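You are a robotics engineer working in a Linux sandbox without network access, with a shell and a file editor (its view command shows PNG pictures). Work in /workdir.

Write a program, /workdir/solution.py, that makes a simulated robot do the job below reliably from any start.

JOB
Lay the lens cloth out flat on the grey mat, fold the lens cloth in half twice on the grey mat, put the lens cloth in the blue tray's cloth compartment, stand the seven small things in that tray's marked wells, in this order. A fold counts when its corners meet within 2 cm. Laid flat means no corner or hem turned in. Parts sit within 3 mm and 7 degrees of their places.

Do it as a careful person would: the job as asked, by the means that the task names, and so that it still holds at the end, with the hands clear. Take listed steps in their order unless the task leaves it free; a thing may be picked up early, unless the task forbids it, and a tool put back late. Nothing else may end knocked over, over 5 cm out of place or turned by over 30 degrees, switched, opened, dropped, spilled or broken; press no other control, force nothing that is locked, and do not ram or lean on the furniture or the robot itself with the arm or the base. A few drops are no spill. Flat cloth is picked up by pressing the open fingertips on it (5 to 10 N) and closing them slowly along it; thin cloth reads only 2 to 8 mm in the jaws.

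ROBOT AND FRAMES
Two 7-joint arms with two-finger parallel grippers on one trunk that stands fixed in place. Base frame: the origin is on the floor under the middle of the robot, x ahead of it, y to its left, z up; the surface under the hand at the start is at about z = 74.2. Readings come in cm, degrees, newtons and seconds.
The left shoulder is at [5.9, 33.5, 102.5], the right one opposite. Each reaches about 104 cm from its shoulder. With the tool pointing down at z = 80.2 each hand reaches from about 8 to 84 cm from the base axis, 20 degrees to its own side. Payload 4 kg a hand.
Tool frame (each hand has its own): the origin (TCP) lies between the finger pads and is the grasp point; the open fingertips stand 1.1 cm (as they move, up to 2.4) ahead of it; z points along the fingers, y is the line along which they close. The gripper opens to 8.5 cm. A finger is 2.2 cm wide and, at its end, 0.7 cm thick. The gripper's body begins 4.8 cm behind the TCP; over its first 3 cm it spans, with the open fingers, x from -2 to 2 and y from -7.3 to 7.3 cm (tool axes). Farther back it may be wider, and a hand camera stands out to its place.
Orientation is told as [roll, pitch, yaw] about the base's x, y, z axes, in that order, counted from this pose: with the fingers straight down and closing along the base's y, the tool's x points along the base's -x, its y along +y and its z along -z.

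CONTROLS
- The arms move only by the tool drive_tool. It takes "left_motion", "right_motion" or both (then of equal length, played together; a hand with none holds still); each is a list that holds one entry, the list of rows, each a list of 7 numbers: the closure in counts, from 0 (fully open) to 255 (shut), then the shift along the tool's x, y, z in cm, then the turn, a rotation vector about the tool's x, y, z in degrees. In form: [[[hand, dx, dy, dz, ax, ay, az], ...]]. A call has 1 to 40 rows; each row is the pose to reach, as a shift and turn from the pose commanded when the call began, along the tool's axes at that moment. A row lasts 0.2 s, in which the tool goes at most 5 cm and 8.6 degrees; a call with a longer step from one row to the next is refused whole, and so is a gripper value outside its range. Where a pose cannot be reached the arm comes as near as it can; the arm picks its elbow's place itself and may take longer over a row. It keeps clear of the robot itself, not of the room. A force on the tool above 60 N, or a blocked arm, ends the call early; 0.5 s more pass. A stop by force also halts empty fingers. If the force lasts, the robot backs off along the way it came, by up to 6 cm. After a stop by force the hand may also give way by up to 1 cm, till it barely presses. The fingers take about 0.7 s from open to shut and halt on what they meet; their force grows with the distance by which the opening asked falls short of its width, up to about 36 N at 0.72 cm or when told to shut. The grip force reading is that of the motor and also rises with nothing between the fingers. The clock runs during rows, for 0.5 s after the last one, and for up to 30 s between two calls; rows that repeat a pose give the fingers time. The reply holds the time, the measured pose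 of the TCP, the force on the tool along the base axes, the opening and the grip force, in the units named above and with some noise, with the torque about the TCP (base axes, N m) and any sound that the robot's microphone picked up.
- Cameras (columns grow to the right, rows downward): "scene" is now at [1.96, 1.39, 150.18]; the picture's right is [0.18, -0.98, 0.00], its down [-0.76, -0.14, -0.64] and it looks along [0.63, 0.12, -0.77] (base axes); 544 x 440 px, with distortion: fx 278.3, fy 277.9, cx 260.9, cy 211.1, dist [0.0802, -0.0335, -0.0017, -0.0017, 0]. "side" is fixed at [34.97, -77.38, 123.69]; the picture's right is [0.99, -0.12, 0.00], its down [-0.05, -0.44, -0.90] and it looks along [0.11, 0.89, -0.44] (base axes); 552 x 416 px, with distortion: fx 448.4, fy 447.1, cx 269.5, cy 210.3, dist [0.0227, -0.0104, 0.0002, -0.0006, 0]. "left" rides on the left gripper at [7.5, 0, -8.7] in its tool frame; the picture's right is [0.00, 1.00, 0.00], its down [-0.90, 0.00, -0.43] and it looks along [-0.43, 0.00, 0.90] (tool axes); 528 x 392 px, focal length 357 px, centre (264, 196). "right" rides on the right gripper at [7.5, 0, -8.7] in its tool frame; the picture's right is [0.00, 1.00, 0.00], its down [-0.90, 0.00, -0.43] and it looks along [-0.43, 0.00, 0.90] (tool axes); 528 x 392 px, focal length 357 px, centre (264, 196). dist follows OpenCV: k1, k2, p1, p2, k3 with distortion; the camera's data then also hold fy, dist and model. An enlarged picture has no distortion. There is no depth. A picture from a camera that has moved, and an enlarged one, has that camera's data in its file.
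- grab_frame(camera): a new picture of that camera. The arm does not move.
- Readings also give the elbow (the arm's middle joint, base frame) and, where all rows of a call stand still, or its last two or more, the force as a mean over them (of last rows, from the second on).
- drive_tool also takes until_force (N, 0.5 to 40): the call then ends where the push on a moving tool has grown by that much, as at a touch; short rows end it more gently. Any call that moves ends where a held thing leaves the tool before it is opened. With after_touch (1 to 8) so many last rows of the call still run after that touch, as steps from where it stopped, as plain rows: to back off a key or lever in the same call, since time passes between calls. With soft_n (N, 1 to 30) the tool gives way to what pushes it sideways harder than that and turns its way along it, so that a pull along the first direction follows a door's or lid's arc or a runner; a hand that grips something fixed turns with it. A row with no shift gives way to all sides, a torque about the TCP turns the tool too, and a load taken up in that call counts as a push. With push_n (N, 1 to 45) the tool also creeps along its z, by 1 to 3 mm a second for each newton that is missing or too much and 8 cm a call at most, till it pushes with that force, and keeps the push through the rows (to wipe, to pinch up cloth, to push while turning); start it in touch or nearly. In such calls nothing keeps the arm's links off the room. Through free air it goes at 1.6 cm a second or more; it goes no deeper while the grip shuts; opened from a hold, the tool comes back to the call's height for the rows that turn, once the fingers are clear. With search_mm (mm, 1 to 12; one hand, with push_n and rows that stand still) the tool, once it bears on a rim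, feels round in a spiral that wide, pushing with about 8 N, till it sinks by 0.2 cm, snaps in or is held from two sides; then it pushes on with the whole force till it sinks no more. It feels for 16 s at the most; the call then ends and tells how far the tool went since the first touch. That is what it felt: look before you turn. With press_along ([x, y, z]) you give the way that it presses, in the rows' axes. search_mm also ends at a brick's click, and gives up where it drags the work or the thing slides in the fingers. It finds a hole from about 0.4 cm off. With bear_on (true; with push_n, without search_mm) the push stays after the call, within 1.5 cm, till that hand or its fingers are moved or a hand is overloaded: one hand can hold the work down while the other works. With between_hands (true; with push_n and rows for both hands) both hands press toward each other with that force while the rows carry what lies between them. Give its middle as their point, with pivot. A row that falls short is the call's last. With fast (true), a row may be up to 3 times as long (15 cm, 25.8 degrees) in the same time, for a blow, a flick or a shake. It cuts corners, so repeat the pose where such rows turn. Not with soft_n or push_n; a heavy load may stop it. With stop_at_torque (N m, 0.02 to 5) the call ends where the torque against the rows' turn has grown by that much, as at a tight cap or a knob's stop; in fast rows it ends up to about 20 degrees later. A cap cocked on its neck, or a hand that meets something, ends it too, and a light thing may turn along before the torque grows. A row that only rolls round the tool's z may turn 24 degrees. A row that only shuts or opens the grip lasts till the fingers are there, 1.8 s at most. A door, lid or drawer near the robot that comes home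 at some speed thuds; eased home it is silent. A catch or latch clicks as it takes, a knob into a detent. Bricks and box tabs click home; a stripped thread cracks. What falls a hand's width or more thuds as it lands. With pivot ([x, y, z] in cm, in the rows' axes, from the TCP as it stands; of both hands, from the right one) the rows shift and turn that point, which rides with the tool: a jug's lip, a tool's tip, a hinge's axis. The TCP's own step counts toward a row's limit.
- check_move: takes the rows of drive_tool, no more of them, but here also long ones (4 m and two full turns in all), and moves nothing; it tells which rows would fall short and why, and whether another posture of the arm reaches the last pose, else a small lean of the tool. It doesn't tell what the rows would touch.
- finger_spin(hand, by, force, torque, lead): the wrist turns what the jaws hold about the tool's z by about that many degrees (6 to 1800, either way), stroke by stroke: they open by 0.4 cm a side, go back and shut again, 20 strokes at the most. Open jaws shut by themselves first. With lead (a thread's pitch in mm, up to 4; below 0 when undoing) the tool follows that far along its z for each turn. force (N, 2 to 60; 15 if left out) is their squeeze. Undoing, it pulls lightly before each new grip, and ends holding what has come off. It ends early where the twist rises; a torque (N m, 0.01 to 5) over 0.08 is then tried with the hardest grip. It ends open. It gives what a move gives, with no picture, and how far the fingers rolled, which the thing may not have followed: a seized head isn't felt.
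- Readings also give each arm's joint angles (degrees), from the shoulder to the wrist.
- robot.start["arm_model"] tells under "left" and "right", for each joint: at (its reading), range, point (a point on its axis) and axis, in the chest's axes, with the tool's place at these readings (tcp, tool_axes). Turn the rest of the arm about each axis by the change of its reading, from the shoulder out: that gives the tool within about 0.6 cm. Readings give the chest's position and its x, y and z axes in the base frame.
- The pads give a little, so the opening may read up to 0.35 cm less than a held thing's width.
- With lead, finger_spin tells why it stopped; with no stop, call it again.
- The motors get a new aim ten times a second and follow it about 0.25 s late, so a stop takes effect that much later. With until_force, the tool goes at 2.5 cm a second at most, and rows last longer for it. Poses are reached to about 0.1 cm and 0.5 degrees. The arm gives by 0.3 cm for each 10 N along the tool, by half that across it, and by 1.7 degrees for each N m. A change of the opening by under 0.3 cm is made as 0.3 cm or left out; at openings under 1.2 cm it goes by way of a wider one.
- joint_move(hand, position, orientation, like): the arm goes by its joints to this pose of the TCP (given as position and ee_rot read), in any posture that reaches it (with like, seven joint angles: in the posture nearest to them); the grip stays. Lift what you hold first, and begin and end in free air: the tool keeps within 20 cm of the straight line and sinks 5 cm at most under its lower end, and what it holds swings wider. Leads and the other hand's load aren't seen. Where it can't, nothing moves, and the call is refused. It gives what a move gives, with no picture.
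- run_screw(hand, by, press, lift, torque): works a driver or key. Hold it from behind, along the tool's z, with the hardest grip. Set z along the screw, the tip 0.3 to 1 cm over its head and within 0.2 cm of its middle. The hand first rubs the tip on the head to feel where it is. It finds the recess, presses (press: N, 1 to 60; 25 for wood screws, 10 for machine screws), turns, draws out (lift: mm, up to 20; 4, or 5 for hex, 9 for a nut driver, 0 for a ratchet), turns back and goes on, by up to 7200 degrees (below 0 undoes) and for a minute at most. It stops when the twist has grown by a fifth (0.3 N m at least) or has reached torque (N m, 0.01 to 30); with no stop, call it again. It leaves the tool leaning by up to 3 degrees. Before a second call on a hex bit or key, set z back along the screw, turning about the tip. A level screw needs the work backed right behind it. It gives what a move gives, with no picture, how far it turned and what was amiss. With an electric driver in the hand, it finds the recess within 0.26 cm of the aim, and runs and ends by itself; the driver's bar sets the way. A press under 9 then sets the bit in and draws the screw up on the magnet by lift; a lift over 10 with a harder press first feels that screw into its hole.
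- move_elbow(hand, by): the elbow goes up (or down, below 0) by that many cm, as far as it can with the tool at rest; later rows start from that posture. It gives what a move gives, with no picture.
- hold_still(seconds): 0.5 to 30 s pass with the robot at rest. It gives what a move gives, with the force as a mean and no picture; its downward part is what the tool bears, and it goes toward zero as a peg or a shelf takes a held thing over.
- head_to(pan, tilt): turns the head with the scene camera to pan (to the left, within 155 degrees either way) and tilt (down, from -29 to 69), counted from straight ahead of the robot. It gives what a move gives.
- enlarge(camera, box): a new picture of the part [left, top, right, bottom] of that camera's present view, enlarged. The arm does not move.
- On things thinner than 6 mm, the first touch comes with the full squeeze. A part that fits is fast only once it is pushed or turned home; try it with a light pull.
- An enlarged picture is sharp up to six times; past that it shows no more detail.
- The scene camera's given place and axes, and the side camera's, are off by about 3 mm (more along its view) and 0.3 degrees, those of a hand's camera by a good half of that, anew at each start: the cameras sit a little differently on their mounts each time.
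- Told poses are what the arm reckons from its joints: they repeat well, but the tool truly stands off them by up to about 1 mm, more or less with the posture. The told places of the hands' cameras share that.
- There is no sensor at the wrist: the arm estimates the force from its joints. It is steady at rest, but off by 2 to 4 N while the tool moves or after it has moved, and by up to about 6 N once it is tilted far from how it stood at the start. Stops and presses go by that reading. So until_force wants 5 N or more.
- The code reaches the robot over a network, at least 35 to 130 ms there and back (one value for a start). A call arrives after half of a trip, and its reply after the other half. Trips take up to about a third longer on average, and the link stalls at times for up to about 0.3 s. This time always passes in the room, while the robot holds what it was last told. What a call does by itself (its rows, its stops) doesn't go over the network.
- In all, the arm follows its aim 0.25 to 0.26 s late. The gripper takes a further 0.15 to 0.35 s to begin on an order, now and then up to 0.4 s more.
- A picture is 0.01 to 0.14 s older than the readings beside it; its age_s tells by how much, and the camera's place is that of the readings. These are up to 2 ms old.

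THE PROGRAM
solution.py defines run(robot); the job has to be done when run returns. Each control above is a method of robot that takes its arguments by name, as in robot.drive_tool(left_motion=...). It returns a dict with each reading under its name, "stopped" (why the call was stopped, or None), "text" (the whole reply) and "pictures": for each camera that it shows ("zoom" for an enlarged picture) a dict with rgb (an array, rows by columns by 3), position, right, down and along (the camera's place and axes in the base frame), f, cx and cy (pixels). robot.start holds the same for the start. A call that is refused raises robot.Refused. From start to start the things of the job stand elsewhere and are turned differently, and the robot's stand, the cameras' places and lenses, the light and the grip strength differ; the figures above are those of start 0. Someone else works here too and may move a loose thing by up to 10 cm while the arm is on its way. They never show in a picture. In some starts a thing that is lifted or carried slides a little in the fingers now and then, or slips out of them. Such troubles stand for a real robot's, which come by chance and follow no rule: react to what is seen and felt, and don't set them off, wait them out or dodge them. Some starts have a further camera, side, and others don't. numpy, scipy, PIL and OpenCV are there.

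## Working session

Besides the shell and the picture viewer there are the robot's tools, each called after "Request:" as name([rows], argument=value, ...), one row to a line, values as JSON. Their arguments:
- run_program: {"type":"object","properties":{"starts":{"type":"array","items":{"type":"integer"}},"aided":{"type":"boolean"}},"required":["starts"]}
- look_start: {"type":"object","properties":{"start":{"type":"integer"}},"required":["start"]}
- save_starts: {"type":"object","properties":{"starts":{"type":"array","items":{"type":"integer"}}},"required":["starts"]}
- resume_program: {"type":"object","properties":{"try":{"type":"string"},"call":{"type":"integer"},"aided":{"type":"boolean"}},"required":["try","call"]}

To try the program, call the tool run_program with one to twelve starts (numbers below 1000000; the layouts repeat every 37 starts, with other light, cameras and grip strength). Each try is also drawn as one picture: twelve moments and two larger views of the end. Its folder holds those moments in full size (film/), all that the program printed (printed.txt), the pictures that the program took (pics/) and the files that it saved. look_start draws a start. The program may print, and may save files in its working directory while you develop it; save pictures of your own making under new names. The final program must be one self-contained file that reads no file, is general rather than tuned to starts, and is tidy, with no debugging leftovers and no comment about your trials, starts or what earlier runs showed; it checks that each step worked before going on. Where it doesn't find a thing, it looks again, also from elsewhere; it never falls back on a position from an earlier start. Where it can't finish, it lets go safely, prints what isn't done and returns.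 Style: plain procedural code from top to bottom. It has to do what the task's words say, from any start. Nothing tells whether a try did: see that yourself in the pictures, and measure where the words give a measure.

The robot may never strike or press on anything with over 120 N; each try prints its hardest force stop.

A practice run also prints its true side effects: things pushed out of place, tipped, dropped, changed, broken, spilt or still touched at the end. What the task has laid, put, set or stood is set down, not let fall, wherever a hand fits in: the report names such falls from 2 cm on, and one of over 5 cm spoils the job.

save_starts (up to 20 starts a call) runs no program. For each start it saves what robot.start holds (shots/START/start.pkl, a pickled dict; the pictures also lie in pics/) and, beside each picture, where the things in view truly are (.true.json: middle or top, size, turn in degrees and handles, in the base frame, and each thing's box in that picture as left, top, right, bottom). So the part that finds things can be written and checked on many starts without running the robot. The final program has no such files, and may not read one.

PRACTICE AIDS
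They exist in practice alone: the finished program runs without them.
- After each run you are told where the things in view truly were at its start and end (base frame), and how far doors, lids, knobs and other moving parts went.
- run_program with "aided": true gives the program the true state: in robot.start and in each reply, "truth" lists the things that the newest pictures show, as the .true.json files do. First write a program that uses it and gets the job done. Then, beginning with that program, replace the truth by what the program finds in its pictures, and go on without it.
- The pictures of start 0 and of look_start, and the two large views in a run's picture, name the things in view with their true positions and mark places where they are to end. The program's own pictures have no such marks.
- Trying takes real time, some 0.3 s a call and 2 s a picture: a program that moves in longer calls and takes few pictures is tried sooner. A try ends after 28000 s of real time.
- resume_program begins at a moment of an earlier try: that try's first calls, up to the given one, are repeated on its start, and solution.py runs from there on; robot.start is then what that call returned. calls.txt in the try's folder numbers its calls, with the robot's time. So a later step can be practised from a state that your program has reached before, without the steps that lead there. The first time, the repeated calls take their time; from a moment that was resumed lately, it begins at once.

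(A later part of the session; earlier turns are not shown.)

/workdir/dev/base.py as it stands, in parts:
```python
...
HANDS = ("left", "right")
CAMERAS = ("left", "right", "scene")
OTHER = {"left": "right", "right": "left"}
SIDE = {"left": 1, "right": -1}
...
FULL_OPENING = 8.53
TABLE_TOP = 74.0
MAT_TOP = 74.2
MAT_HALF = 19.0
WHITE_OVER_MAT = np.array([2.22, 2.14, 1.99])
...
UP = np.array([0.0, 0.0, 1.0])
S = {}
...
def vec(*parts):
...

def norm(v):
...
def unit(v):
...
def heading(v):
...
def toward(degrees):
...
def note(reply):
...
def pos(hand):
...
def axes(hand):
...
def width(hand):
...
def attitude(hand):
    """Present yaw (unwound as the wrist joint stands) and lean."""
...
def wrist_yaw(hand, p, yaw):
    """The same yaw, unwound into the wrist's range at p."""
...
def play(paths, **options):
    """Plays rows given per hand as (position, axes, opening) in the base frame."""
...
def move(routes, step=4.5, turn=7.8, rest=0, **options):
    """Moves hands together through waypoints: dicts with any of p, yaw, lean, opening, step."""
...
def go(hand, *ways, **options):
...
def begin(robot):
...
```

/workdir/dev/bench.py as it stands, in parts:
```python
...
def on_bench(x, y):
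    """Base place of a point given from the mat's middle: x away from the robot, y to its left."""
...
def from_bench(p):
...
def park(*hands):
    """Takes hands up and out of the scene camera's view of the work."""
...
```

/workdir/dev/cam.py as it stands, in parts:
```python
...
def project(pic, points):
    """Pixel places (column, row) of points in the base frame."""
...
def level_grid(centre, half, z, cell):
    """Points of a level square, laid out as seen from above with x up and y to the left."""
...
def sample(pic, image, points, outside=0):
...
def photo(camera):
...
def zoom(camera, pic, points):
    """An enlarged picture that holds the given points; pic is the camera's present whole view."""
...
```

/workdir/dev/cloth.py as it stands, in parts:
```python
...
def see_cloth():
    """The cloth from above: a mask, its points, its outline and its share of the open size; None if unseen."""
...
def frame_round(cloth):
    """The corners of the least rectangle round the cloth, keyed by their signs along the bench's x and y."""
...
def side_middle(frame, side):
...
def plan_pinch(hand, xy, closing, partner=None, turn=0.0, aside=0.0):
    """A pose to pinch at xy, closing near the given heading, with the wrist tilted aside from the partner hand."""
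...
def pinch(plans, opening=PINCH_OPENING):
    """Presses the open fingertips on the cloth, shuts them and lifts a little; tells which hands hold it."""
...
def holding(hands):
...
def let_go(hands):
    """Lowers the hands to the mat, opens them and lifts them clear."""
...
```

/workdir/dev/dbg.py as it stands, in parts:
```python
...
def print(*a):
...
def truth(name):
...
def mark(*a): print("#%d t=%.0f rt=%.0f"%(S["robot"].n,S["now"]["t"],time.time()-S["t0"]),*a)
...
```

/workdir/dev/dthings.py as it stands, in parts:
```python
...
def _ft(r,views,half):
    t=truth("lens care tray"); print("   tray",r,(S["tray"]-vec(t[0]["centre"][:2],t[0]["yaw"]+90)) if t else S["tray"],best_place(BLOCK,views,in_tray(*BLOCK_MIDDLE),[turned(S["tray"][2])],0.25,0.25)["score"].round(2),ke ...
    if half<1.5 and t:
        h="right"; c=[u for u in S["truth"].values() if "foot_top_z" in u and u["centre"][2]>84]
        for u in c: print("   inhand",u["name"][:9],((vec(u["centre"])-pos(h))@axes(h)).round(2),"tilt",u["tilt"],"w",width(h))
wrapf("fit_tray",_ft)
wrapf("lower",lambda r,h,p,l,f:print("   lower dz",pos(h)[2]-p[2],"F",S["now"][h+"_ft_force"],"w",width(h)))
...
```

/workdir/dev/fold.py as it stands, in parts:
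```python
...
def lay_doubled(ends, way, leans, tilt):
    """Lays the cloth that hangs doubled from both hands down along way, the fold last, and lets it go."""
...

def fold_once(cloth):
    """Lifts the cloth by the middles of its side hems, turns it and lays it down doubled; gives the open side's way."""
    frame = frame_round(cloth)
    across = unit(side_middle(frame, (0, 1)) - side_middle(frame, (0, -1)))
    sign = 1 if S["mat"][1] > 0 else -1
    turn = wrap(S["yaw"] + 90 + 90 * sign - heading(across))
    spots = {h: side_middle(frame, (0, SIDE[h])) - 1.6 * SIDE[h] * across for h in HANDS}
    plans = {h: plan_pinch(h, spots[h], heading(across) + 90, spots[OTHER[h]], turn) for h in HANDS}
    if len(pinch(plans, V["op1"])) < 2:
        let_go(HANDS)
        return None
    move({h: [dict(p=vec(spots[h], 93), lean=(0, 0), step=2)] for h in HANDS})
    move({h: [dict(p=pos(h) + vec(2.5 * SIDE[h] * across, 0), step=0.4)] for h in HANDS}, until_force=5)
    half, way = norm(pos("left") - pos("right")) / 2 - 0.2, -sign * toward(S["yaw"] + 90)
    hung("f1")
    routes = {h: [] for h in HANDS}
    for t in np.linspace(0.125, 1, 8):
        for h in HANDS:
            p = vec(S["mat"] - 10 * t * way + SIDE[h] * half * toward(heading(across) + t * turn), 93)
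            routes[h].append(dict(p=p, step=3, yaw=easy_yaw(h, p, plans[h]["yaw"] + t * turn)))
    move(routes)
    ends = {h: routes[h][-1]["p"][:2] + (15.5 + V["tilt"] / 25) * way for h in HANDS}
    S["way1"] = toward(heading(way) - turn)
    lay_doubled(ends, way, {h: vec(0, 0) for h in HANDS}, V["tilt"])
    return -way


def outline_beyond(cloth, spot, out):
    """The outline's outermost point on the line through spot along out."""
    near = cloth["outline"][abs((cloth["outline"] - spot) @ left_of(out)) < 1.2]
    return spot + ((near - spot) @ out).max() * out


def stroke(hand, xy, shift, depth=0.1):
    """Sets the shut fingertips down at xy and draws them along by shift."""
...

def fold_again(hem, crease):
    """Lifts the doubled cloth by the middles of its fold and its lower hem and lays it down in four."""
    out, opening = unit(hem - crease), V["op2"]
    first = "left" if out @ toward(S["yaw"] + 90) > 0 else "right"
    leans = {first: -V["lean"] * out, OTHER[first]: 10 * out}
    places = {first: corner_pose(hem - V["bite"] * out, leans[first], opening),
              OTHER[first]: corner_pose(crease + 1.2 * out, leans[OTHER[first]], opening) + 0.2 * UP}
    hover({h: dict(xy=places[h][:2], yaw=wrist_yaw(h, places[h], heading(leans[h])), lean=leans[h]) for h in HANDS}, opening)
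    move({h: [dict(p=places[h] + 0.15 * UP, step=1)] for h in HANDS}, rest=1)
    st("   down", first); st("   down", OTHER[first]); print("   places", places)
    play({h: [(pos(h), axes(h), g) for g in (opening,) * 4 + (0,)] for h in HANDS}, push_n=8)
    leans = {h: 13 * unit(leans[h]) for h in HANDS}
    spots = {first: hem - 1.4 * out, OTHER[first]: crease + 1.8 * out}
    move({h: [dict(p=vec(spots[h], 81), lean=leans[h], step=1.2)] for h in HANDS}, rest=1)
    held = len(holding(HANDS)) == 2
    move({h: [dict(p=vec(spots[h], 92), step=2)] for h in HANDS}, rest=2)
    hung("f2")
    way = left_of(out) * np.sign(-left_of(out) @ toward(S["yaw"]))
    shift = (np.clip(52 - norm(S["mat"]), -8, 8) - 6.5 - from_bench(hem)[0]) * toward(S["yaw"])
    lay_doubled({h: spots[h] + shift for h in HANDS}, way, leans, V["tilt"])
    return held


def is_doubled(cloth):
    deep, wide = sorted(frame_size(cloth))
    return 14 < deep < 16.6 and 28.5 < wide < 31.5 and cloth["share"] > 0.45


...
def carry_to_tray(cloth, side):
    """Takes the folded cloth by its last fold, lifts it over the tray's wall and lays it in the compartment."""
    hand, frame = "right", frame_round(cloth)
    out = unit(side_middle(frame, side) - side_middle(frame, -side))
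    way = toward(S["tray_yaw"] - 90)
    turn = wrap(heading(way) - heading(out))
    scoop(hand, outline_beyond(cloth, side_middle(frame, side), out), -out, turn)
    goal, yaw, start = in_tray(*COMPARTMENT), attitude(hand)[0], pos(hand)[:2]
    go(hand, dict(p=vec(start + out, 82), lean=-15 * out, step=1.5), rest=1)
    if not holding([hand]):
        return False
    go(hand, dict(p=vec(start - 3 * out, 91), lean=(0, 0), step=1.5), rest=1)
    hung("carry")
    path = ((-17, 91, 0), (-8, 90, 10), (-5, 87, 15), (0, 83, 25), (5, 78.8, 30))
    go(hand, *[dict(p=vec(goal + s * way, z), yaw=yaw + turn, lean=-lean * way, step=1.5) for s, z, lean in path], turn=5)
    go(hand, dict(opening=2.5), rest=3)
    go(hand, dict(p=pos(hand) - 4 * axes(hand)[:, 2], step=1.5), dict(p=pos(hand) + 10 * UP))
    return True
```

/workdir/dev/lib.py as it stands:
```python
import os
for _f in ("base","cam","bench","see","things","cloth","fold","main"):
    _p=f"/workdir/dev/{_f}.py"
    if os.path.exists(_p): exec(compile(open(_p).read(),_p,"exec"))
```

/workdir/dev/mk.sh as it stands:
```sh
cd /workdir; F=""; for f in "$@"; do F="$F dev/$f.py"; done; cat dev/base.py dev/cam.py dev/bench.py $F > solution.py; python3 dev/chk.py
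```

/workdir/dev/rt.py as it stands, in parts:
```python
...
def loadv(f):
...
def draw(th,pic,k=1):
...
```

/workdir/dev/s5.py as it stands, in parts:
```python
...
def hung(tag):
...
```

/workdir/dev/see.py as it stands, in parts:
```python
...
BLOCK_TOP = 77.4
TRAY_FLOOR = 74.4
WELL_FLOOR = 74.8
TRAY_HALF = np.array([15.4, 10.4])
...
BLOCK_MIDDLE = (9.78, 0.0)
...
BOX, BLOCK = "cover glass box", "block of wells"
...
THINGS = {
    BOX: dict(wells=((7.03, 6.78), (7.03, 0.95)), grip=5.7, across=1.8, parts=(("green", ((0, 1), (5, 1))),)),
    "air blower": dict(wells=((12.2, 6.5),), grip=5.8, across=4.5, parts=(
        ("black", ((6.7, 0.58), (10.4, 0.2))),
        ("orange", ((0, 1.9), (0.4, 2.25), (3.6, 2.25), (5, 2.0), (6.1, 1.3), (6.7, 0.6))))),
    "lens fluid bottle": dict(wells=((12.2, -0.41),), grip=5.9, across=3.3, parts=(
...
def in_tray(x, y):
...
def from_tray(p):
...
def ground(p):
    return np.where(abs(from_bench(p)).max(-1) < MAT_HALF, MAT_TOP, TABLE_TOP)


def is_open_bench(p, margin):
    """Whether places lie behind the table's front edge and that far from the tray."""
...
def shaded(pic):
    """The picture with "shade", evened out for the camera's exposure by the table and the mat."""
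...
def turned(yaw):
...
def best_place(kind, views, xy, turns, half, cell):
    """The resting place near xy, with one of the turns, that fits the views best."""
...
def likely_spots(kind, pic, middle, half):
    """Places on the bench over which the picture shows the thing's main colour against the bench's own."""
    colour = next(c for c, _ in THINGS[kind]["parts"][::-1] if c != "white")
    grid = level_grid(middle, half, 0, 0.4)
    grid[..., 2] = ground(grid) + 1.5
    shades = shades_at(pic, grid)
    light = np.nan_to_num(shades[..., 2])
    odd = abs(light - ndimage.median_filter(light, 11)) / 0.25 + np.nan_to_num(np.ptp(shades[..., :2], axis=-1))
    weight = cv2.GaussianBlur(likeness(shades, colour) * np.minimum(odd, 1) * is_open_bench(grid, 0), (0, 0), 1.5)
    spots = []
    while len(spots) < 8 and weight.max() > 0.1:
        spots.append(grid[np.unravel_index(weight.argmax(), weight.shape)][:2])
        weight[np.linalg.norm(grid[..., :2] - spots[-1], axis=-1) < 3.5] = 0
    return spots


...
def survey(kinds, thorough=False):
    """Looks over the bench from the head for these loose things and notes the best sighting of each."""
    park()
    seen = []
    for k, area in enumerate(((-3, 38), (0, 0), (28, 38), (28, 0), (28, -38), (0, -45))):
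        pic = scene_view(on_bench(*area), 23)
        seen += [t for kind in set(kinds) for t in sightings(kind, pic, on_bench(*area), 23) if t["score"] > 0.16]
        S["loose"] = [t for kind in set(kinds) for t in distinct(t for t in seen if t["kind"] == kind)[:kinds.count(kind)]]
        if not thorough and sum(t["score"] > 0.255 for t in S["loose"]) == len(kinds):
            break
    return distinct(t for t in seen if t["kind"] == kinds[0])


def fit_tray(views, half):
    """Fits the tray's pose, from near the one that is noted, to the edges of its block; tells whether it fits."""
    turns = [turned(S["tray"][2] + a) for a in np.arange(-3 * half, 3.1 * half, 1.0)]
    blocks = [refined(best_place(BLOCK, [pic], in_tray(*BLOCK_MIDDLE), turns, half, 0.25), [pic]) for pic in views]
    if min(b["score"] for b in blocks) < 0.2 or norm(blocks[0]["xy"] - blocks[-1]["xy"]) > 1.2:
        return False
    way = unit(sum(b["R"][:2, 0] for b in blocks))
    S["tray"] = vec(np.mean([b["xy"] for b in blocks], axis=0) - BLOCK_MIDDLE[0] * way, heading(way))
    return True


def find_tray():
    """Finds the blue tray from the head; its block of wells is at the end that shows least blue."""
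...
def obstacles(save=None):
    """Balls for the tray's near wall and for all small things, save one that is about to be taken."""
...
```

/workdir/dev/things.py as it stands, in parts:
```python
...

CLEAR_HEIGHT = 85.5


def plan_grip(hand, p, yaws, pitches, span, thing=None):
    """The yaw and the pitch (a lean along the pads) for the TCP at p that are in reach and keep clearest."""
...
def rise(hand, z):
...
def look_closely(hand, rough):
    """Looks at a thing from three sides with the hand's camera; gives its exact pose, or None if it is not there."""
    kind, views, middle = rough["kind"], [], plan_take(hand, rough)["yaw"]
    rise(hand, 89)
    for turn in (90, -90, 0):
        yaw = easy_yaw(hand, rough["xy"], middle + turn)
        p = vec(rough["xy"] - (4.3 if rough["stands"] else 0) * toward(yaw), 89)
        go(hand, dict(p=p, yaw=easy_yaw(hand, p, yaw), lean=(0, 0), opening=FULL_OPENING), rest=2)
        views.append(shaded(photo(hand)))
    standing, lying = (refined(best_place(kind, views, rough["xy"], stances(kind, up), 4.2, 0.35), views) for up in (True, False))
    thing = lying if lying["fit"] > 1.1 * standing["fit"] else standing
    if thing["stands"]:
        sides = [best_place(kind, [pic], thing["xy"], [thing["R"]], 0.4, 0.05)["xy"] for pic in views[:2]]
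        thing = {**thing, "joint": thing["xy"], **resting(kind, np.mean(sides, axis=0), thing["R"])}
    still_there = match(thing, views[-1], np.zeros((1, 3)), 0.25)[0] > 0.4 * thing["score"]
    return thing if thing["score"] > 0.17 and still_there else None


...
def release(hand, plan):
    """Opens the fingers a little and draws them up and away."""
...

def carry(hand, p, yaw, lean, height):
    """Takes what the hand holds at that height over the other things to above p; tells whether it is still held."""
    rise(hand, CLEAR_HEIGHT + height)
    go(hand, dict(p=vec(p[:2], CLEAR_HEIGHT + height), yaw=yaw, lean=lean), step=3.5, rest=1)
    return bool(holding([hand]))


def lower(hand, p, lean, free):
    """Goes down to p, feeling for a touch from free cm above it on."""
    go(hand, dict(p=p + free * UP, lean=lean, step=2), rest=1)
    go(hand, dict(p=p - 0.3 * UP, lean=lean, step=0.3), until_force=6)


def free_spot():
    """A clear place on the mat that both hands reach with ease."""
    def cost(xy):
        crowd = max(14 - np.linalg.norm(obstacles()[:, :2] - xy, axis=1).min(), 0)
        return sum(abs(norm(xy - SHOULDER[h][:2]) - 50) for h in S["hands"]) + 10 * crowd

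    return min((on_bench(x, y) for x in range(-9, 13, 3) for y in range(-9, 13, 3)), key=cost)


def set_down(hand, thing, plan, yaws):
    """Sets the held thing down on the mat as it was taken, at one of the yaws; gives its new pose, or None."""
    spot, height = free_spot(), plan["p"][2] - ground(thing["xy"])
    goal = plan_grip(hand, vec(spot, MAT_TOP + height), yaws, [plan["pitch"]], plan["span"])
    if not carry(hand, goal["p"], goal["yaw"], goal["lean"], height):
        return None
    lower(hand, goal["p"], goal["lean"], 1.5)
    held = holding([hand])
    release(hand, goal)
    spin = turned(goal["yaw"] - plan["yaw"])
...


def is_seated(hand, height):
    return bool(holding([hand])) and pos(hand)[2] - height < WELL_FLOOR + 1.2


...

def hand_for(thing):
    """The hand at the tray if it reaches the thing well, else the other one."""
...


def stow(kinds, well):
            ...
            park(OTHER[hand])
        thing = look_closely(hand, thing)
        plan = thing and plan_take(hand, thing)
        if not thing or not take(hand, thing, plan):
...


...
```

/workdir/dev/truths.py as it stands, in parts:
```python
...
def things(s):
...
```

```bash
cd /workdir; python3 - <<'E'
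def sub(f,a,b,n=1):
    s=open(f).read(); assert s.count(a)>=1,(f,a); open(f,'w').write(s.replace(a,b) if n==0 else s.replace(a,b,n))
def between(f,a,b,new):
    s=open(f).read(); i=s.index(a); j=s.index(b,i); open(f,'w').write(s[:i]+new+s[j:])
between('dev/things.py','def carry(','def lower(','''def carry(hand, goal, height):
    """Takes the held thing to above the goal, low over all that is in its way; tells whether it is still held."""
    balls, (yaw, lean), shares = obstacles(), attitude(hand), np.linspace(0, 1, 15)
    path = pos(hand)[:2] + shares[:, None] * (goal["p"] - pos(hand))[:2]
    near = np.linalg.norm(path[:, None] - balls[:, :2], axis=-1) < balls[:, 3] + 4.5
    tops = np.maximum((near * (balls[:, 2] + balls[:, 3])).max(1), np.where(is_open_bench(path, 4), MAT_TOP, BLOCK_TOP))
    rises = ndimage.maximum_filter1d(tops, 3) + height + 2.2
    rise(hand, rises[0])
    go(hand, *[dict(p=vec(xy, z), yaw=yaw + t * (goal["yaw"] - yaw), lean=lean + t * (goal["lean"] - lean))
               for xy, z, t in zip(path, rises, shares)], step=3.5, rest=1)
    return bool(holding([hand]))


''')
between('dev/things.py','def lower(','def free_spot(','''def lower(hand, p, lean, free):
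    """Goes down to p, feeling for a touch from free cm above it on; tells how far above p it came to rest."""
    go(hand, dict(p=vec(p[:2], min(p[2] + free, pos(hand)[2])), lean=lean, step=2), rest=1)
    go(hand, dict(p=p - 0.5 * UP, lean=lean, step=0.3), until_force=6)
    return pos(hand)[2] - p[2]


''')
sub('dev/things.py','''carry(hand, goal["p"], goal["yaw"], goal["lean"], height):
        return None
    lower(hand, goal["p"], goal["lean"], 1.5)''','''carry(hand, goal, height):
        return None
    lower(hand, goal["p"], goal["lean"], 2.0)''')
between('dev/things.py','def is_seated(','def hand_for(','''def look_at_wells():
    """Fits the tray's pose to two opposite views from the right hand, whose errors cancel; tells whether it fits."""
    for again in (False, True):
        if again and not find_tray():
            break
        rise("right", 91)
        views = []
        for side in (1, -1):
            p = vec(in_tray(BLOCK_MIDDLE[0], 2 * side), 92)
            yaw = wrist_yaw("right", p, S["tray"][2] + 90 * side)
            go("right", dict(p=p, yaw=yaw, lean=(0, 0), opening=FULL_OPENING), rest=2)
            views.append(shaded(photo("right")))
        if fit_tray(views, 1.0):
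            return True
    return False


def put_in_well(hand, thing, plan, well):
    """Carries the held thing to its well and lowers it to the floor of it; tells whether it is in."""
    kind, height = thing["kind"], THINGS[thing["kind"]]["grip"]
    yaws = S["tray"][2] + vec((90, -90) if kind == BOX else range(0, 360, 15))
    goal = plan_grip(hand, vec(in_tray(*well), WELL_FLOOR + height), yaws, [plan["pitch"]], plan["span"])
    if not carry(hand, goal, height):
        return False
    short = lower(hand, goal["p"], goal["lean"], BLOCK_TOP - WELL_FLOOR + 2)
    if holding([hand]) and 1.7 < short < 4.5:
        play({hand: [(pos(hand), axes(hand), 0)] * 10}, push_n=8, search_mm=4)
        short = lower(hand, vec(pos(hand)[:2], goal["p"][2]), goal["lean"], 4)
    if not holding([hand]) or short > 1.7:
        return False
    release(hand, goal)
    S["stowed"].append(dict(kind=kind, xy=goal["p"][:2], foot=goal["p"] - height * UP, R=turned(S["tray"][2] + 90)))
    return True


''')
sub('dev/things.py','''        thing = look_closely(hand, thing)
''','''        if hand == "right" and thing["stands"] and not look_at_wells():
            return False
        thing = look_closely(hand, thing)
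''')
sub('dev/things.py','''CLEAR_HEIGHT = 85.5


''','')
sub('dev/things.py','{**thing, "joint": thing["xy"], **resting','{**thing, **resting')
sub('dev/see.py','''    return np.where(abs(from_bench(p)).max(-1) < MAT_HALF, MAT_TOP, TABLE_TOP)
''','''    """The height of what a thing rests on: the table, the mat, the block or the folded cloth in the tray."""
    z = np.where(abs(from_bench(p)).max(-1) < MAT_HALF, MAT_TOP, TABLE_TOP)
    if "tray" not in S:
        return z
    q = from_tray(p)
    return np.where((abs(q) > TRAY_HALF).any(-1), z, np.where(q[..., 0] > 4.6, BLOCK_TOP, TRAY_FLOOR + 0.7))
''')
sub('dev/see.py','''np.minimum(odd, 1) * is_open_bench(grid, 0), (0, 0), 1.5)''','''np.minimum(odd, 1) * (from_bench(grid)[..., 0] > -22), (0, 0), 1.5)''')
sub('dev/see.py','''on_bench(*area), 23) if t["score"] > 0.16]''','''on_bench(*area), 23)
                 if t["score"] > 0.16 and all(norm(t["xy"] - u["xy"]) > 3.3 for u in S["stowed"])]''')
sub('dev/dthings.py','''    if half<1.5 and t:
        h="right"; c=[u for u in S["truth"].values() if "foot_top_z" in u and u["centre"][2]>84]
        for u in c: print("   inhand",u["name"][:9],((vec(u["centre"])-pos(h))@axes(h)).round(2),"tilt",u["tilt"],"w",width(h))
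''','')
E
sh dev/mk.sh see things cloth dbg dthings s6; grep -n "tray True" runs/043_start13/log.txt | head -3; python3 - <<'E'
import sys; sys.path.insert(0,'/workdir/dev')
from rt import *
ims=[]
for f in ['runs/043_start13/T25.pkl','runs/043_start43/T24.pkl']:
    vs,T,e=loadv('/workdir/'+f)
    row=[]
    for p in vs:
        b=best_place(BLOCK,[p],in_tray(*BLOCK_MIDDLE),[turned(S["tray"][2])],0.5,0.1); print(b['score'])
        row.append(draw(b,p))
    ims.append(np.hstack(row))
cv2.imwrite('/tmp/a.png',np.vstack(ims)[...,::-1])
E
```

```text
lines 1405
2:   tray True [-0.11  0.05 -0.25] 0.37 T01
10:   tray True [ 0.02 -0.01  0.06] 0.24 T05
21:   tray True [ 0.01 -0.03  0.12] 0.23 T09
0.24933773
0.23220702
0.22702265
0.2197647
```

View /tmp/a.png

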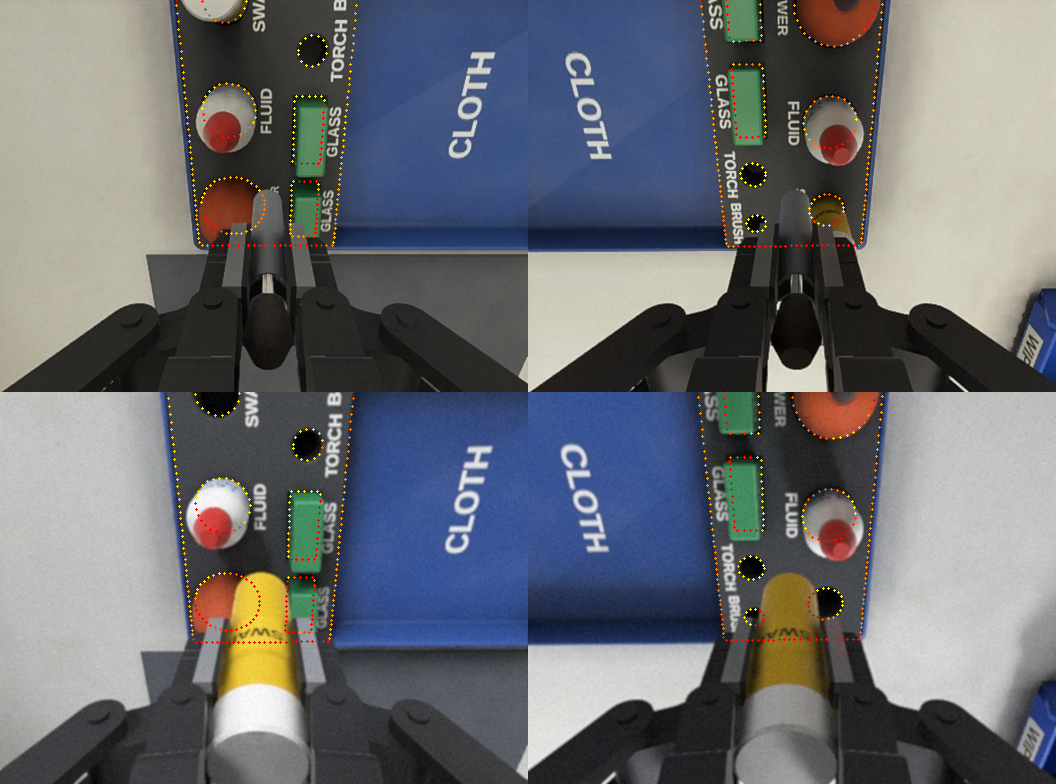

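```bash
cd /workdir; sed -i 's/p = vec(in_tray(BLOCK_MIDDLE\[0\], 2 \* side), 92)/p = vec(in_tray(*BLOCK_MIDDLE), 92)/' dev/things.py; sed -i 's/if min(b\["score"\] for b in blocks) < 0.2 or/if min(b["score"] for b in blocks) < 0.17 or/' dev/see.py; for d in runs/041_start*; do echo "== $d"; grep -E "FLAT|FOLD1|SQUARED|hung f2|FOLD2|scooped|TRAY" $d/log.txt | cut -c1-230; done; ls runs | awk -F_ '{print $1}' | uniq -c | tr '\n' ' '
```

```text
== runs/041_start13
#110 t=256 rt=716 FLAT 2 {'op1': 5.5, 'tilt': 35, 'lean': 32, 'op2': 6.4, 'bite': 0.4}
#129 t=294 rt=837 FOLD1 True [[-13.8, -7.5, 74.3], [-15.4, -7.1, 74.6], [14.9, -5.8, 74.7], [13.4, -8.4, 74.3]] pairs 1.65 3.05 XY 30.43
#170 t=366 rt=978 SQUARED [[-13.8, -7.5, 74.3], [-13.8, -6.8, 74.7], [14.9, -5.8, 74.8], [14.8, -4.7, 74.6]] pairs 0.7 1.1 XY 28.85
#181 t=388 rt=1056   hung f2 [[0.1, -5.1, 76.2], [-1.0, -5.3, 78.4], [4.0, -4.1, 79.7], [3.2, -1.5, 79.7]] pairs 1.12 2.72 XY 5.66
#190 t=402 rt=1132 FOLD2 False [[2.1, -6.0, 74.6], [0.4, -6.4, 74.3], [0.3, -6.6, 74.9], [0.6, -4.4, 74.6]] pairs 1.75 2.24 XY 2.24
#200 t=421 rt=1186 scooped [[2.2, -6.0, 74.6], [0.4, -6.4, 74.3], [0.2, -6.3, 75.2], [-0.1, -4.6, 74.8]] pairs 1.84 1.73 XY 2.69
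#211 t=440 rt=1315 TRAY [[-0.4, -26.0, 74.5], [-1.8, -29.1, 74.5], [-1.2, -27.5, 74.6], [-2.4, -28.6, 74.8]] pairs 3.4 1.63 XY 3.4
== runs/041_start131
#131 t=287 rt=709 FLAT 4 {'op1': 5.5, 'tilt': 0, 'lean': 32, 'op2': 6.4, 'bite': 0.4}
#150 t=326 rt=834 FOLD1 False [[-13.1, -5.4, 74.3], [-14.1, -7.6, 74.3], [16.1, -2.0, 75.2], [15.7, -7.1, 74.3]] pairs 2.42 5.12 XY 30.75
#184 t=384 rt=962 SQUARED [[-13.0, -5.4, 74.3], [-13.6, -4.4, 74.3], [16.0, -1.8, 75.3], [15.3, -1.6, 74.9]] pairs 1.17 0.73 XY 29.73
#195 t=404 rt=1038   hung f2 [[2.2, -4.5, 77.8], [0.8, -0.2, 76.8], [3.3, -3.6, 77.8], [2.7, -3.5, 78.4]] pairs 4.52 0.61 XY 4.52
#204 t=418 rt=1119 FOLD2 True [[0.4, -4.2, 74.5], [1.7, -1.1, 74.7], [0.9, -3.2, 75.2], [0.2, -2.9, 74.9]] pairs 3.36 0.76 XY 3.36
#214 t=436 rt=1172 scooped [[0.3, -4.4, 74.9], [1.7, -1.1, 74.6], [0.4, -3.1, 75.7], [-0.6, -3.0, 75.0]] pairs 3.58 1.0 XY 3.58
#225 t=455 rt=1277 TRAY [[0.4, -22.2, 75.9], [-1.8, -22.6, 77.4], [-7.3, -21.7, 80.3], [1.3, -31.0, 74.6]] pairs 2.24 12.67 XY 12.67
== runs/041_start20
#176 t=416 rt=1179 FLAT 7 {'op1': 6.6, 'tilt': 35, 'lean': 32, 'op2': 6.4, 'bite': 0.4}
#195 t=453 rt=1322 FOLD1 True [[-14.4, -5.9, 74.3], [-14.3, -5.7, 74.4], [14.0, -6.1, 75.0], [14.9, -6.1, 75.2]] pairs 0.22 0.9 XY 29.3
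#236 t=516 rt=1452 SQUARED [[-14.4, -5.9, 74.3], [-14.5, -5.3, 74.5], [13.9, -6.0, 75.2], [13.7, -5.7, 75.0]] pairs 0.61 0.36 XY 28.41
#247 t=536 rt=1531   hung f2 [[-0.7, -6.5, 77.6], [-0.8, -4.4, 77.9], [2.2, -4.8, 77.3], [3.2, -7.0, 80.0]] pairs 2.1 2.42 XY 4.77
== runs/041_start28
#119 t=257 rt=717 FLAT 3 {'op1': 6.6, 'tilt': 35, 'lean': 20, 'op2': 6.4, 'bite': 0.4}
#138 t=296 rt=847 FOLD1 True [[14.7, 6.2, 74.3], [15.2, 5.9, 74.4], [-14.9, 5.7, 74.4], [-14.1, 8.2, 74.7]] pairs 0.58 2.62 XY 30.1
#165 t=335 rt=934 SQUARED [[14.7, 6.2, 74.3], [15.1, 5.3, 74.6], [-14.9, 5.6, 74.4], [-14.1, 5.3, 74.8]] pairs 0.98 0.85 XY 30.0
#176 t=357 rt=1013   hung f2 [[-1.1, 5.7, 78.2], [1.0, 5.4, 78.3], [-1.1, 5.0, 76.7], [-1.9, 5.3, 78.8]] pairs 2.12 0.85 XY 2.9
#185 t=374 rt=1096 FOLD2 True [[11.7, 6.4, 74.6], [12.0, 5.7, 75.3], [12.5, 5.9, 74.4], [10.0, 5.7, 75.1]] pairs 0.76 2.51 XY 2.51
#195 t=395 rt=1151 scooped [[11.5, 6.5, 74.3], [11.9, 5.6, 75.0], [12.7, 6.0, 74.3], [10.6, 5.8, 74.3]] pairs 0.98 2.11 XY 2.11
#206 t=415 rt=1289 TRAY [[-13.4, -27.8, 75.0], [-11.6, -27.3, 75.7], [-13.5, -27.4, 74.7], [-13.7, -28.8, 74.5]] pairs 1.84 1.41 XY 2.52
== runs/041_start3
== runs/041_start40
#101 t=230 rt=671 FLAT 1 {'op1': 6.6, 'tilt': 0, 'lean': 32, 'op2': 6.4, 'bite': 0.4}
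#120 t=269 rt=791 FOLD1 False [[-14.7, -6.5, 74.3], [-13.3, -6.4, 74.4], [15.2, -6.6, 74.6], [15.3, -4.4, 76.5]] pairs 1.4 2.2 XY 30.07
#175 t=376 rt=992 SQUARED [[-14.7, -6.5, 74.3], [-13.6, -6.1, 74.4], [15.1, -6.6, 74.6], [15.3, -5.9, 76.0]] pairs 1.17 0.73 XY 30.01
#186 t=397 rt=1069   hung f2 [[-2.5, -7.4, 78.5], [-1.9, -5.3, 78.3], [3.3, -6.6, 78.0], [3.4, -5.7, 78.3]] pairs 2.18 0.91 XY 6.14
#195 t=411 rt=1145 FOLD2 True [[4.2, -8.7, 74.3], [4.8, -6.9, 74.3], [5.7, -8.0, 74.9], [5.5, -7.1, 76.5]] pairs 1.9 0.92 XY 2.06
#205 t=431 rt=1207 scooped [[4.1, -8.8, 74.3], [4.8, -6.9, 74.3], [5.5, -8.2, 74.8], [4.8, -7.3, 76.4]] pairs 2.02 1.14 XY 2.02
#216 t=450 rt=1329 TRAY [[-0.0, -27.4, 74.5], [-3.2, -28.7, 74.5], [0.1, -27.3, 74.8], [0.7, -29.0, 75.7]] pairs 3.45 1.8 XY 3.91
== runs/041_start45
#107 t=245 rt=615 FLAT 0 {'op1': 5.5, 'tilt': 0, 'lean': 20, 'op2': 6.4, 'bite': 0.4}
#126 t=284 rt=741 FOLD1 True [[14.8, 7.0, 74.4], [15.0, 5.7, 74.4], [-13.5, 6.3, 74.3], [-14.3, 7.3, 75.1]] pairs 1.32 1.28 XY 29.34
#160 t=338 rt=858 SQUARED [[14.8, 7.0, 74.4], [14.3, 6.4, 74.5], [-13.5, 6.2, 74.3], [-13.9, 5.8, 75.2]] pairs 0.78 0.57 XY 28.73
#171 t=360 rt=938   hung f2 [[1.5, 7.8, 77.2], [1.7, 6.2, 79.0], [1.7, 5.9, 77.1], [-1.9, 5.7, 76.7]] pairs 1.61 3.61 XY 4.0
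#180 t=374 rt=1003 FOLD2 True [[5.5, 7.4, 75.0], [3.7, 6.2, 74.9], [5.7, 5.6, 75.5], [5.9, 5.5, 74.3]] pairs 2.16 0.22 XY 2.31
#190 t=401 rt=1104 scooped [[6.2, 7.3, 74.7], [5.0, 5.4, 74.8], [6.4, 5.6, 75.0], [5.9, 5.5, 74.3]] pairs 2.25 0.51 XY 2.25
#201 t=421 rt=1227 TRAY [[-13.7, -26.3, 74.9], [-12.4, -28.0, 74.8], [-11.9, -25.8, 75.6], [-11.2, -25.0, 74.5]] pairs 2.14 1.06 XY 3.23
== runs/041_start50
#110 t=244 rt=732 FLAT 5 {'op1': 6.6, 'tilt': 0, 'lean': 20, 'op2': 6.4, 'bite': 0.4}
#129 t=285 rt=864 FOLD1 True [[-14.5, -5.6, 74.4], [-14.5, -5.3, 75.6], [15.1, -6.0, 74.8], [14.6, -6.3, 74.8]] pairs 0.3 0.58 XY 29.61
#156 t=328 rt=946 SQUARED [[-14.5, -5.6, 74.5], [-14.7, -5.0, 75.4], [15.1, -5.9, 75.0], [14.8, -5.3, 74.8]] pairs 0.63 0.67 XY 29.81
#167 t=349 rt=1028   hung f2 [[-2.0, -6.5, 77.7], [-3.2, -5.2, 78.3], [2.8, -5.3, 76.3], [2.0, -5.2, 78.2]] pairs 1.77 0.81 XY 6.0
#176 t=363 rt=1096 FOLD2 True [[-0.2, -6.6, 74.4], [-0.7, -6.2, 74.3], [1.6, -5.5, 75.0], [-0.1, -5.3, 74.7]] pairs 0.64 1.71 XY 2.4
#186 t=388 rt=1197 scooped [[-0.0, -6.7, 74.3], [-0.7, -6.2, 74.3], [2.0, -5.3, 74.9], [-0.1, -5.0, 74.7]] pairs 0.86 2.12 XY 2.85
#197 t=408 rt=1317 TRAY [[-0.1, -23.8, 74.5], [-0.8, -23.6, 74.5], [-0.2, -25.3, 75.8], [-0.9, -26.6, 75.0]] pairs 0.73 1.48 XY 3.0
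== runs/041_start57
#134 t=294 rt=800 FLAT 6 {'op1': 5.5, 'tilt': 35, 'lean': 20, 'op2': 6.4, 'bite': 0.4}
#153 t=334 rt=920 FOLD1 True [[-16.8, -6.1, 74.6], [-15.2, -5.9, 74.5], [12.3, -9.0, 75.1], [14.5, -6.3, 74.4]] pairs 1.61 3.48 XY 31.3
#178 t=383 rt=1006 SQUARED [[-16.8, -6.1, 74.6], [-16.8, -5.3, 74.7], [12.3, -9.0, 75.1], [12.0, -8.4, 74.6]] pairs 0.8 0.67 XY 29.31
#189 t=405 rt=1085   hung f2 [[-5.6, -2.7, 75.2], [-5.3, -4.3, 77.9], [0.4, -6.3, 77.5], [-0.2, -5.7, 77.7]] pairs 1.63 0.85 XY 7.0
#198 t=420 rt=1169 FOLD2 True [[5.1, -5.7, 74.3], [1.9, -7.9, 74.4], [2.4, -8.6, 74.9], [2.0, -8.4, 74.9]] pairs 3.94 0.45 XY 4.18
#208 t=440 rt=1242 scooped [[5.1, -6.0, 74.3], [1.9, -7.9, 74.4], [2.4, -8.7, 75.0], [2.2, -8.2, 74.8]] pairs 3.77 0.54 XY 3.89
#219 t=459 rt=1359 TRAY [[-1.0, -25.3, 74.5], [0.5, -31.0, 74.6], [1.1, -28.1, 75.2], [1.6, -29.2, 74.8]] pairs 5.89 1.21 XY 5.89
== runs/041_start8
== runs/041_start9
#217 t=495 rt=1297 FLAT 8 {'op1': 5.5, 'tilt': 0, 'lean': 20, 'op2': 6.4, 'bite': 0.4}
#236 t=535 rt=1412 FOLD1 True [[-14.6, -2.6, 76.1], [-14.2, -8.5, 74.7], [14.1, -6.0, 74.3], [14.7, -8.5, 75.2]] pairs 5.91 2.57 XY 29.89
== runs/041_start94
      1 003       1 004       2 005       6 006       1 007       1 008       1 009       1 010       1 011       1 012       1 013       1 014       1 015       1 016       1 017       1 018       1 019       1 020       1 021       1 022       1 023       1 024       8 025      10 026      10 027       1 028       1 029       1 030       1 031       1 032       1 033       1 034       1 035       1 036       1 037       1 038       1 039      12 040      12 041      12 042       6 043 
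```

```bash
cd /workdir; cat dev/ecommon.py; cat dev/e30.py dev/e28.py; grep -E "bench|FLAT" runs/041_start{45,40,50,28,13}/log.txt; head -5 runs/039*/calls.txt; ls runs/039*; sed -n 105,112p runs/041_start45/calls.txt | cut -c1-150
```

```text
def look(c):
    move({"left":[dict(p=pos("left")+8*UP),dict(p=vec(40,35,100),lean=(0,0))],"right":[dict(p=pos("right")+8*UP),dict(p=vec(40,-42,100),lean=(0,0))]})
    pic=photo("scene")
    u,v=project(pic,vec(c,74))
    snap("scene",[u-75,v-60,u+75,v+60])
def touch(h):
    go(h, dict(p=pos(h)-3*UP), step=0.5, until_force=5); st("touch",h)
def pinch1(h):
    touch(h)
    play({h:[(pos(h),axes(h),0)]}, push_n=8); st("pinch",h)
def named():
    cs=corners(); c=cs.mean(0)
    return {(int(np.sign(p[0]-c[0])),int(np.sign(p[1]-c[1]))):p for p in cs}
def tip(h): snap(h,[164,180,364,330])
def press_height(opening, lean=0.0):
    a=math.radians(lean); return 74.33+tip_ahead(opening)*math.cos(a)+1.0*math.sin(a)
def pinch(spots,op):
    move({h:[dict(p=vec(xy-0.5*vec(lean),86), yaw=yaw, lean=lean, opening=op), dict(p=vec(xy,78.3)), dict(p=vec(xy,press_height(op,norm(lean))+0.1),step=1)] for h,(xy,yaw,lean) in spots.items()})
    play({h:[(pos(h),axes(h),g) for g in (op,op,op,op,0)] for h in spots}, push_n=8)
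    for h in spots: st("pinch",h)
def away(m):
    move({h:[dict(p=pos(h)+8*UP+vec(-0.4*attitude(h)[1],0))] for h in HANDS})
    move({"left":[dict(p=vec(40,40,100),lean=(0,0),yaw=-180)],"right":[dict(p=vec(40,-60,100),lean=(0,0),yaw=-220)]})
    pic=photo("scene"); u,v=project(pic,vec(m,74)); snap("scene",[u-75,v-60,u+75,v+60])
def tamp(h,start,shift):
    go(h,dict(p=vec(start,84),opening=0,yaw=wrist_yaw(h,vec(start,80),heading(shift)+90)),dict(p=vec(start,77.3)),rest=1)
    go(h,dict(p=pos(h)-2*UP,step=0.4),until_force=5); st("touch",h)
    go(h,dict(p=pos(h)+0.05*UP),dict(p=pos(h)+vec(shift,0.05),step=0.5),rest=2); st("push",h); shot(h,pos(h)-2*UP,5,"pushed"); print(tc().tolist(),spread())
    go(h,dict(p=pos(h)+vec(-0.7*unit(shift),0),step=0.5),dict(p=pos(h)+vec(-0.7*unit(shift),8)),rest=2); shot(h,pos(h)-10*UP,7,"after"); print(tc().tolist(),spread())
def run(robot):
    restore(robot,3); h="right"; print(tc().tolist(),spread())
    go(h,dict(p=vec(50,0,95)))
    tamp(h,vec(50.3,-0.8),vec(0,-2.7))
    tamp(h,vec(50.3,-1.0),vec(0,-3.7))
    tamp(h,vec(53.8,-5.5),vec(-2.2,0))
    park(h); shot("scene",vec(45,-10,76),11,"end"); shot("side",vec(45,-10,76),11,"end")
def tips(h,tag): shot(h,pos(h)+1.0*axes(h)[:,2],4.5,tag)
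def plough(h,edge,inward,op=6.8,out=0.7,tilt=4.0):
    xy=edge+(op/2-out)*inward; lean=tilt*inward
    yaw=min((wrist_yaw(h,vec(xy,77),heading(inward)+s) for s in (90,-90)),key=lambda y:abs(swing(h,vec(xy,77),y)))
    go(h,dict(p=vec(pos(h)[:2],max(pos(h)[2],90))),dict(p=vec(xy,90),yaw=yaw,lean=lean,opening=op),dict(p=vec(xy,78)),dict(p=vec(xy,MAT_TOP+0.4+tip_ahead(op)),step=1))
    p,R=pos(h),axes(h)
    play({h:[(p,R,op)]*4+[(p+vec((op-g)/2*inward,0),R,g) for g in np.linspace(op,1.5,11)[1:]]+[(p+vec((op-1.5)/2*inward,0),R,0)]*3},push_n=8); st("plough",h)
def run(robot):
    restore(robot,3); c=see_cloth()
    h="right"; fr=frame_round(c); edge=side_middle(fr,(0,-1)); inward=unit(side_middle(fr,(0,1))-edge)
    X=toward(S["yaw"]); off=4.4
    edge=edge+off*X
    near=c["outline"][abs((c["outline"]-edge)@left_of(inward))<1.2]; edge=edge+((near-edge)@inward).min()*inward
    plough(h,edge,inward); tips(h,"shut"); print(tc().tolist())
    T=on_bench(-6.7,-32); w=-toward(S["yaw"]+90); y=attitude(h)[0]; y-=wrap(y-S["yaw"],180)
    T=T+off*X
    go(h,dict(p=vec(pos(h)[:2]+1*w,82),lean=-20*w,step=1.5),dict(p=vec(T-15*w-3*X,85.5),yaw=y,lean=-30*w,step=1.5)); shot("side",pos(h)-4*UP,13,"up"); shot("scene",pos(h)-4*UP,13,"up"); print(tc().tolist(),spread()); st("up",h)
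    go(h,dict(p=vec(T-7*w-3*X,85),step=1.5)); shot("side",pos(h)-4*UP,13,"over"); shot("scene",pos(h)-4*UP,13,"over"); print(tc().tolist(),spread()); st("over",h)
    go(h,*[dict(p=vec(T+s*w+x*X,z),step=1.5) for s,x,z in ((0,-1.5,81.5),(4.5,0,78.8))])
    shot("scene",vec(T,76),13,"in"); print(tc().tolist(),spread())
    go(h,dict(opening=2.5),rest=3); go(h,dict(p=pos(h)-4*axes(h)[:,2],step=1.5),dict(p=pos(h)+10*UP)); park(h)
    shot("scene",vec(T,76),13,"end"); shot("side",vec(T,76),13,"end"); print(tc().tolist(),spread())
runs/041_start45/log.txt:#30 t=64 rt=81 bench [51.45  9.48] -0.02
runs/041_start45/log.txt:#107 t=245 rt=615 FLAT 0 {'op1': 5.5, 'tilt': 0, 'lean': 20, 'op2': 6.4, 'bite': 0.4}
runs/041_start40/log.txt:#30 t=66 rt=78 bench [51.53 -5.5 ] -0.16
runs/041_start40/log.txt:#101 t=230 rt=671 FLAT 1 {'op1': 6.6, 'tilt': 0, 'lean': 32, 'op2': 6.4, 'bite': 0.4}
runs/041_start50/log.txt:#30 t=68 rt=75 bench [ 51.4  -25.46] 0.02
runs/041_start50/log.txt:#110 t=244 rt=732 FLAT 5 {'op1': 6.6, 'tilt': 0, 'lean': 20, 'op2': 6.4, 'bite': 0.4}
runs/041_start28/log.txt:#30 t=64 rt=81 bench [46.41  4.42] -0.12
runs/041_start28/log.txt:#119 t=257 rt=717 FLAT 3 {'op1': 6.6, 'tilt': 35, 'lean': 20, 'op2': 6.4, 'bite': 0.4}
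runs/041_start13/log.txt:#30 t=68 rt=81 bench [ 51.46 -25.41] -0.09
runs/041_start13/log.txt:#110 t=256 rt=716 FLAT 2 {'op1': 5.5, 'tilt': 35, 'lean': 32, 'op2': 6.4, 'bite': 0.4}
1 0.1 s grab_frame
2 11.7 s joint_move
3 22.4 s joint_move
4 22.4 s grab_frame
5 23.6 s head_to
calls.txt
film
film.png
log.txt
pics
printed.txt
s01.png
s02.png
s03.png
s04.png
s05.png
s06.png
s07.png
s08.png
solution.py
105 245.2 s drive_tool
106 245.3 s grab_frame
107 245.5 s enlarge
108 245.7 s grab_frame
109 251.3 s drive_tool
110 252.7 s drive_tool
111 253.9 s drive_tool
112 260.3 s drive_tool
```

```bash
cd /workdir; cat > dev/x0.py <<'E'
V={}
def restore(robot):
    begin(robot); note(S["robot"].hold_still(seconds=0.5)); pic=photo("scene"); m=truth("grey mat")[0]
    S.update(mat=vec(m["top"][:2]),yaw=m["yaw"]+90.0,hands=list(HANDS),opening={h:width(h) for h in HANDS})
    S["tray"]=vec(on_bench(-1.5,-32),S["yaw"])
    g=level_grid(S["mat"],18,MAT_TOP,0.5); t=sample(pic,pic["rgb"].astype(np.float32),g).reshape(-1,3); t=t[t[:,0]<1.1*t[:,1]]
    for c in CAMERAS: S["white"][c]=np.median(t,0)*WHITE_OVER_MAT
    S["scene"]=photo("scene")
def tc():
    photo("scene"); return np.array(truth("lens cloth")[0]["own_corners"])
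def tcs(tag,c=None):
    c=tc() if c is None else c; l=from_bench(c); o=S.get("order",[0,1,2,3])
    mark(tag,np.c_[l,c[:,2]][o].round(1).tolist(),"pairs",norm(l[o[0]]-l[o[1]]),norm(l[o[2]]-l[o[3]]),"XY",round(max(norm(a-b) for a in l for b in l),2),"top",truth("lens cloth")[0]["top_z"])
def shot(p,r,tag,cam="scene"):
    pic=S["scene"] if cam=="scene" else photo(cam)
    z=zoom(cam,pic,[vec(p)+r*vec(d) for d in ((1,0,0),(-1,0,0),(0,1,0),(0,-1,0),(0,0,.5))])
    S["ns"]=S.get("ns",0)+1; im=z["rgb"][...,::-1].copy(); T=truth("lens cloth")
    if T:
        c=np.array(T[0]["own_corners"])
        for k,q in enumerate(project(z,c[S.get("order",[0,1,2,3])])): cv2.circle(im,tuple(q.round().astype(int).tolist()),3,((0,255,0),(0,255,255),(255,255,0),(255,0,0))[k],1)
        tcs(tag,c)
    cv2.putText(im,"%d %s"%(S["ns"],tag),(3,18),0,0.6,(0,255,255),2); cv2.imwrite("s%02d.png"%S["ns"],im)
def flat_order():
    """right pair first (bottom, top), then left pair"""
    l=from_bench(tc()); m=l.mean(0)
    S["order"]=[int(np.flatnonzero(((l[:,0]>m[0])==a)&((l[:,1]>m[1])==b))[0]) for b in (False,True) for a in (True,False)]
E
cat > dev/sheet2.py <<'E'
import sys,glob,cv2,numpy as np
d=sorted(glob.glob('/workdir/runs/%s*'%(sys.argv[1] if len(sys.argv)>1 else '')))[-1]; w=int(sys.argv[2]) if len(sys.argv)>2 else 400
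fs=sorted(glob.glob(d+'/s[0-9]*.png')); fs=eval('fs['+(sys.argv[3] if len(sys.argv)>3 else ':')+']'); n=1600//w
ims=[cv2.resize(cv2.imread(f),(w,int(w*.81)),interpolation=cv2.INTER_AREA) for f in fs]
ims+=[np.zeros_like(ims[0])]*(-len(ims)%n if len(ims)>n else 0)
cv2.imwrite('/tmp/a.png',np.vstack([np.hstack(ims[i:i+n]) for i in range(0,len(ims),n)])); print(d); print(open(d+'/log.txt').read()[-3500:])
E
cp dev/fold.py dev/fold_041.py
python3 - <<'E'
s=open('/workdir/dev/fold.py').read()
i=s.index('def fold_once'); j=s.index('def outline_beyond')
s=s[:i]+'''def fold_once(cloth):
    """Lifts the cloth by the middles of its side hems and lays it down doubled, with its hems toward the robot."""
    frame = frame_round(cloth)
    across = unit(side_middle(frame, (0, 1)) - side_middle(frame, (0, -1)))
    spots = {h: side_middle(frame, (0, SIDE[h])) - 1.6 * SIDE[h] * across for h in HANDS}
    plans = {h: plan_pinch(h, spots[h], heading(across) + 90, spots[OTHER[h]]) for h in HANDS}
    if len(pinch(plans, 6.6)) < 2:
        let_go(HANDS)
        return False
    move({h: [dict(p=vec(spots[h], 93), lean=(0, 0), step=2)] for h in HANDS})
    move({h: [dict(p=pos(h) + vec(2.5 * SIDE[h] * across, 0), step=0.4)] for h in HANDS}, until_force=5)
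    half, crease = norm(pos("left") - pos("right")) / 2 - 0.2, np.clip(55 - norm(S["mat"]), -1, 12)
    lay_doubled({h: on_bench(crease, SIDE[h] * half) for h in HANDS}, toward(S["yaw"]), {h: vec(0, 0) for h in HANDS}, 25)
    return True


'''+s[j:]
i=s.index('def fold_again'); j=s.index('def is_doubled')
s=s[:i]+s[j:]
s=s.replace('S["tray_yaw"]','S["tray"][2]').replace('    hung("carry")\n','')
open('/workdir/dev/fold.py','w').write(s)
E
cat > dev/e31.py <<'E'
def run(robot):
    restore(robot); cloth=see_cloth(); flat_order(); shot(vec(S["mat"],74),18,"flat")
    fold_once(cloth); park(); out=-toward(S["yaw"]); c=tc(); mid=vec(c[:,:2].mean(0)-7*out,74); shot(mid,17,"fold1")
    for it in range(3):
        done=True
        for j,h in ((0,"right"),(2,"left")):
            c=tc()[S["order"],:2]; b,t=c[j],c[j+1]; shift=b-t; inw=unit(c[2-j]-b)
            if norm(shift)>0.6:
                done=False; xy=t+3*inw-(3 if shift@out>0 else 9)*out-max(shift@out-2,0)*out
                stroke(h,xy,shift*1.1); tcs("stroke %s"%shift.round(1))
        if done: break
    park(); shot(mid,17,"squared")
E
sh dev/mk.sh see cloth fold dbg x0 e31
```

```text
lines 1277
```

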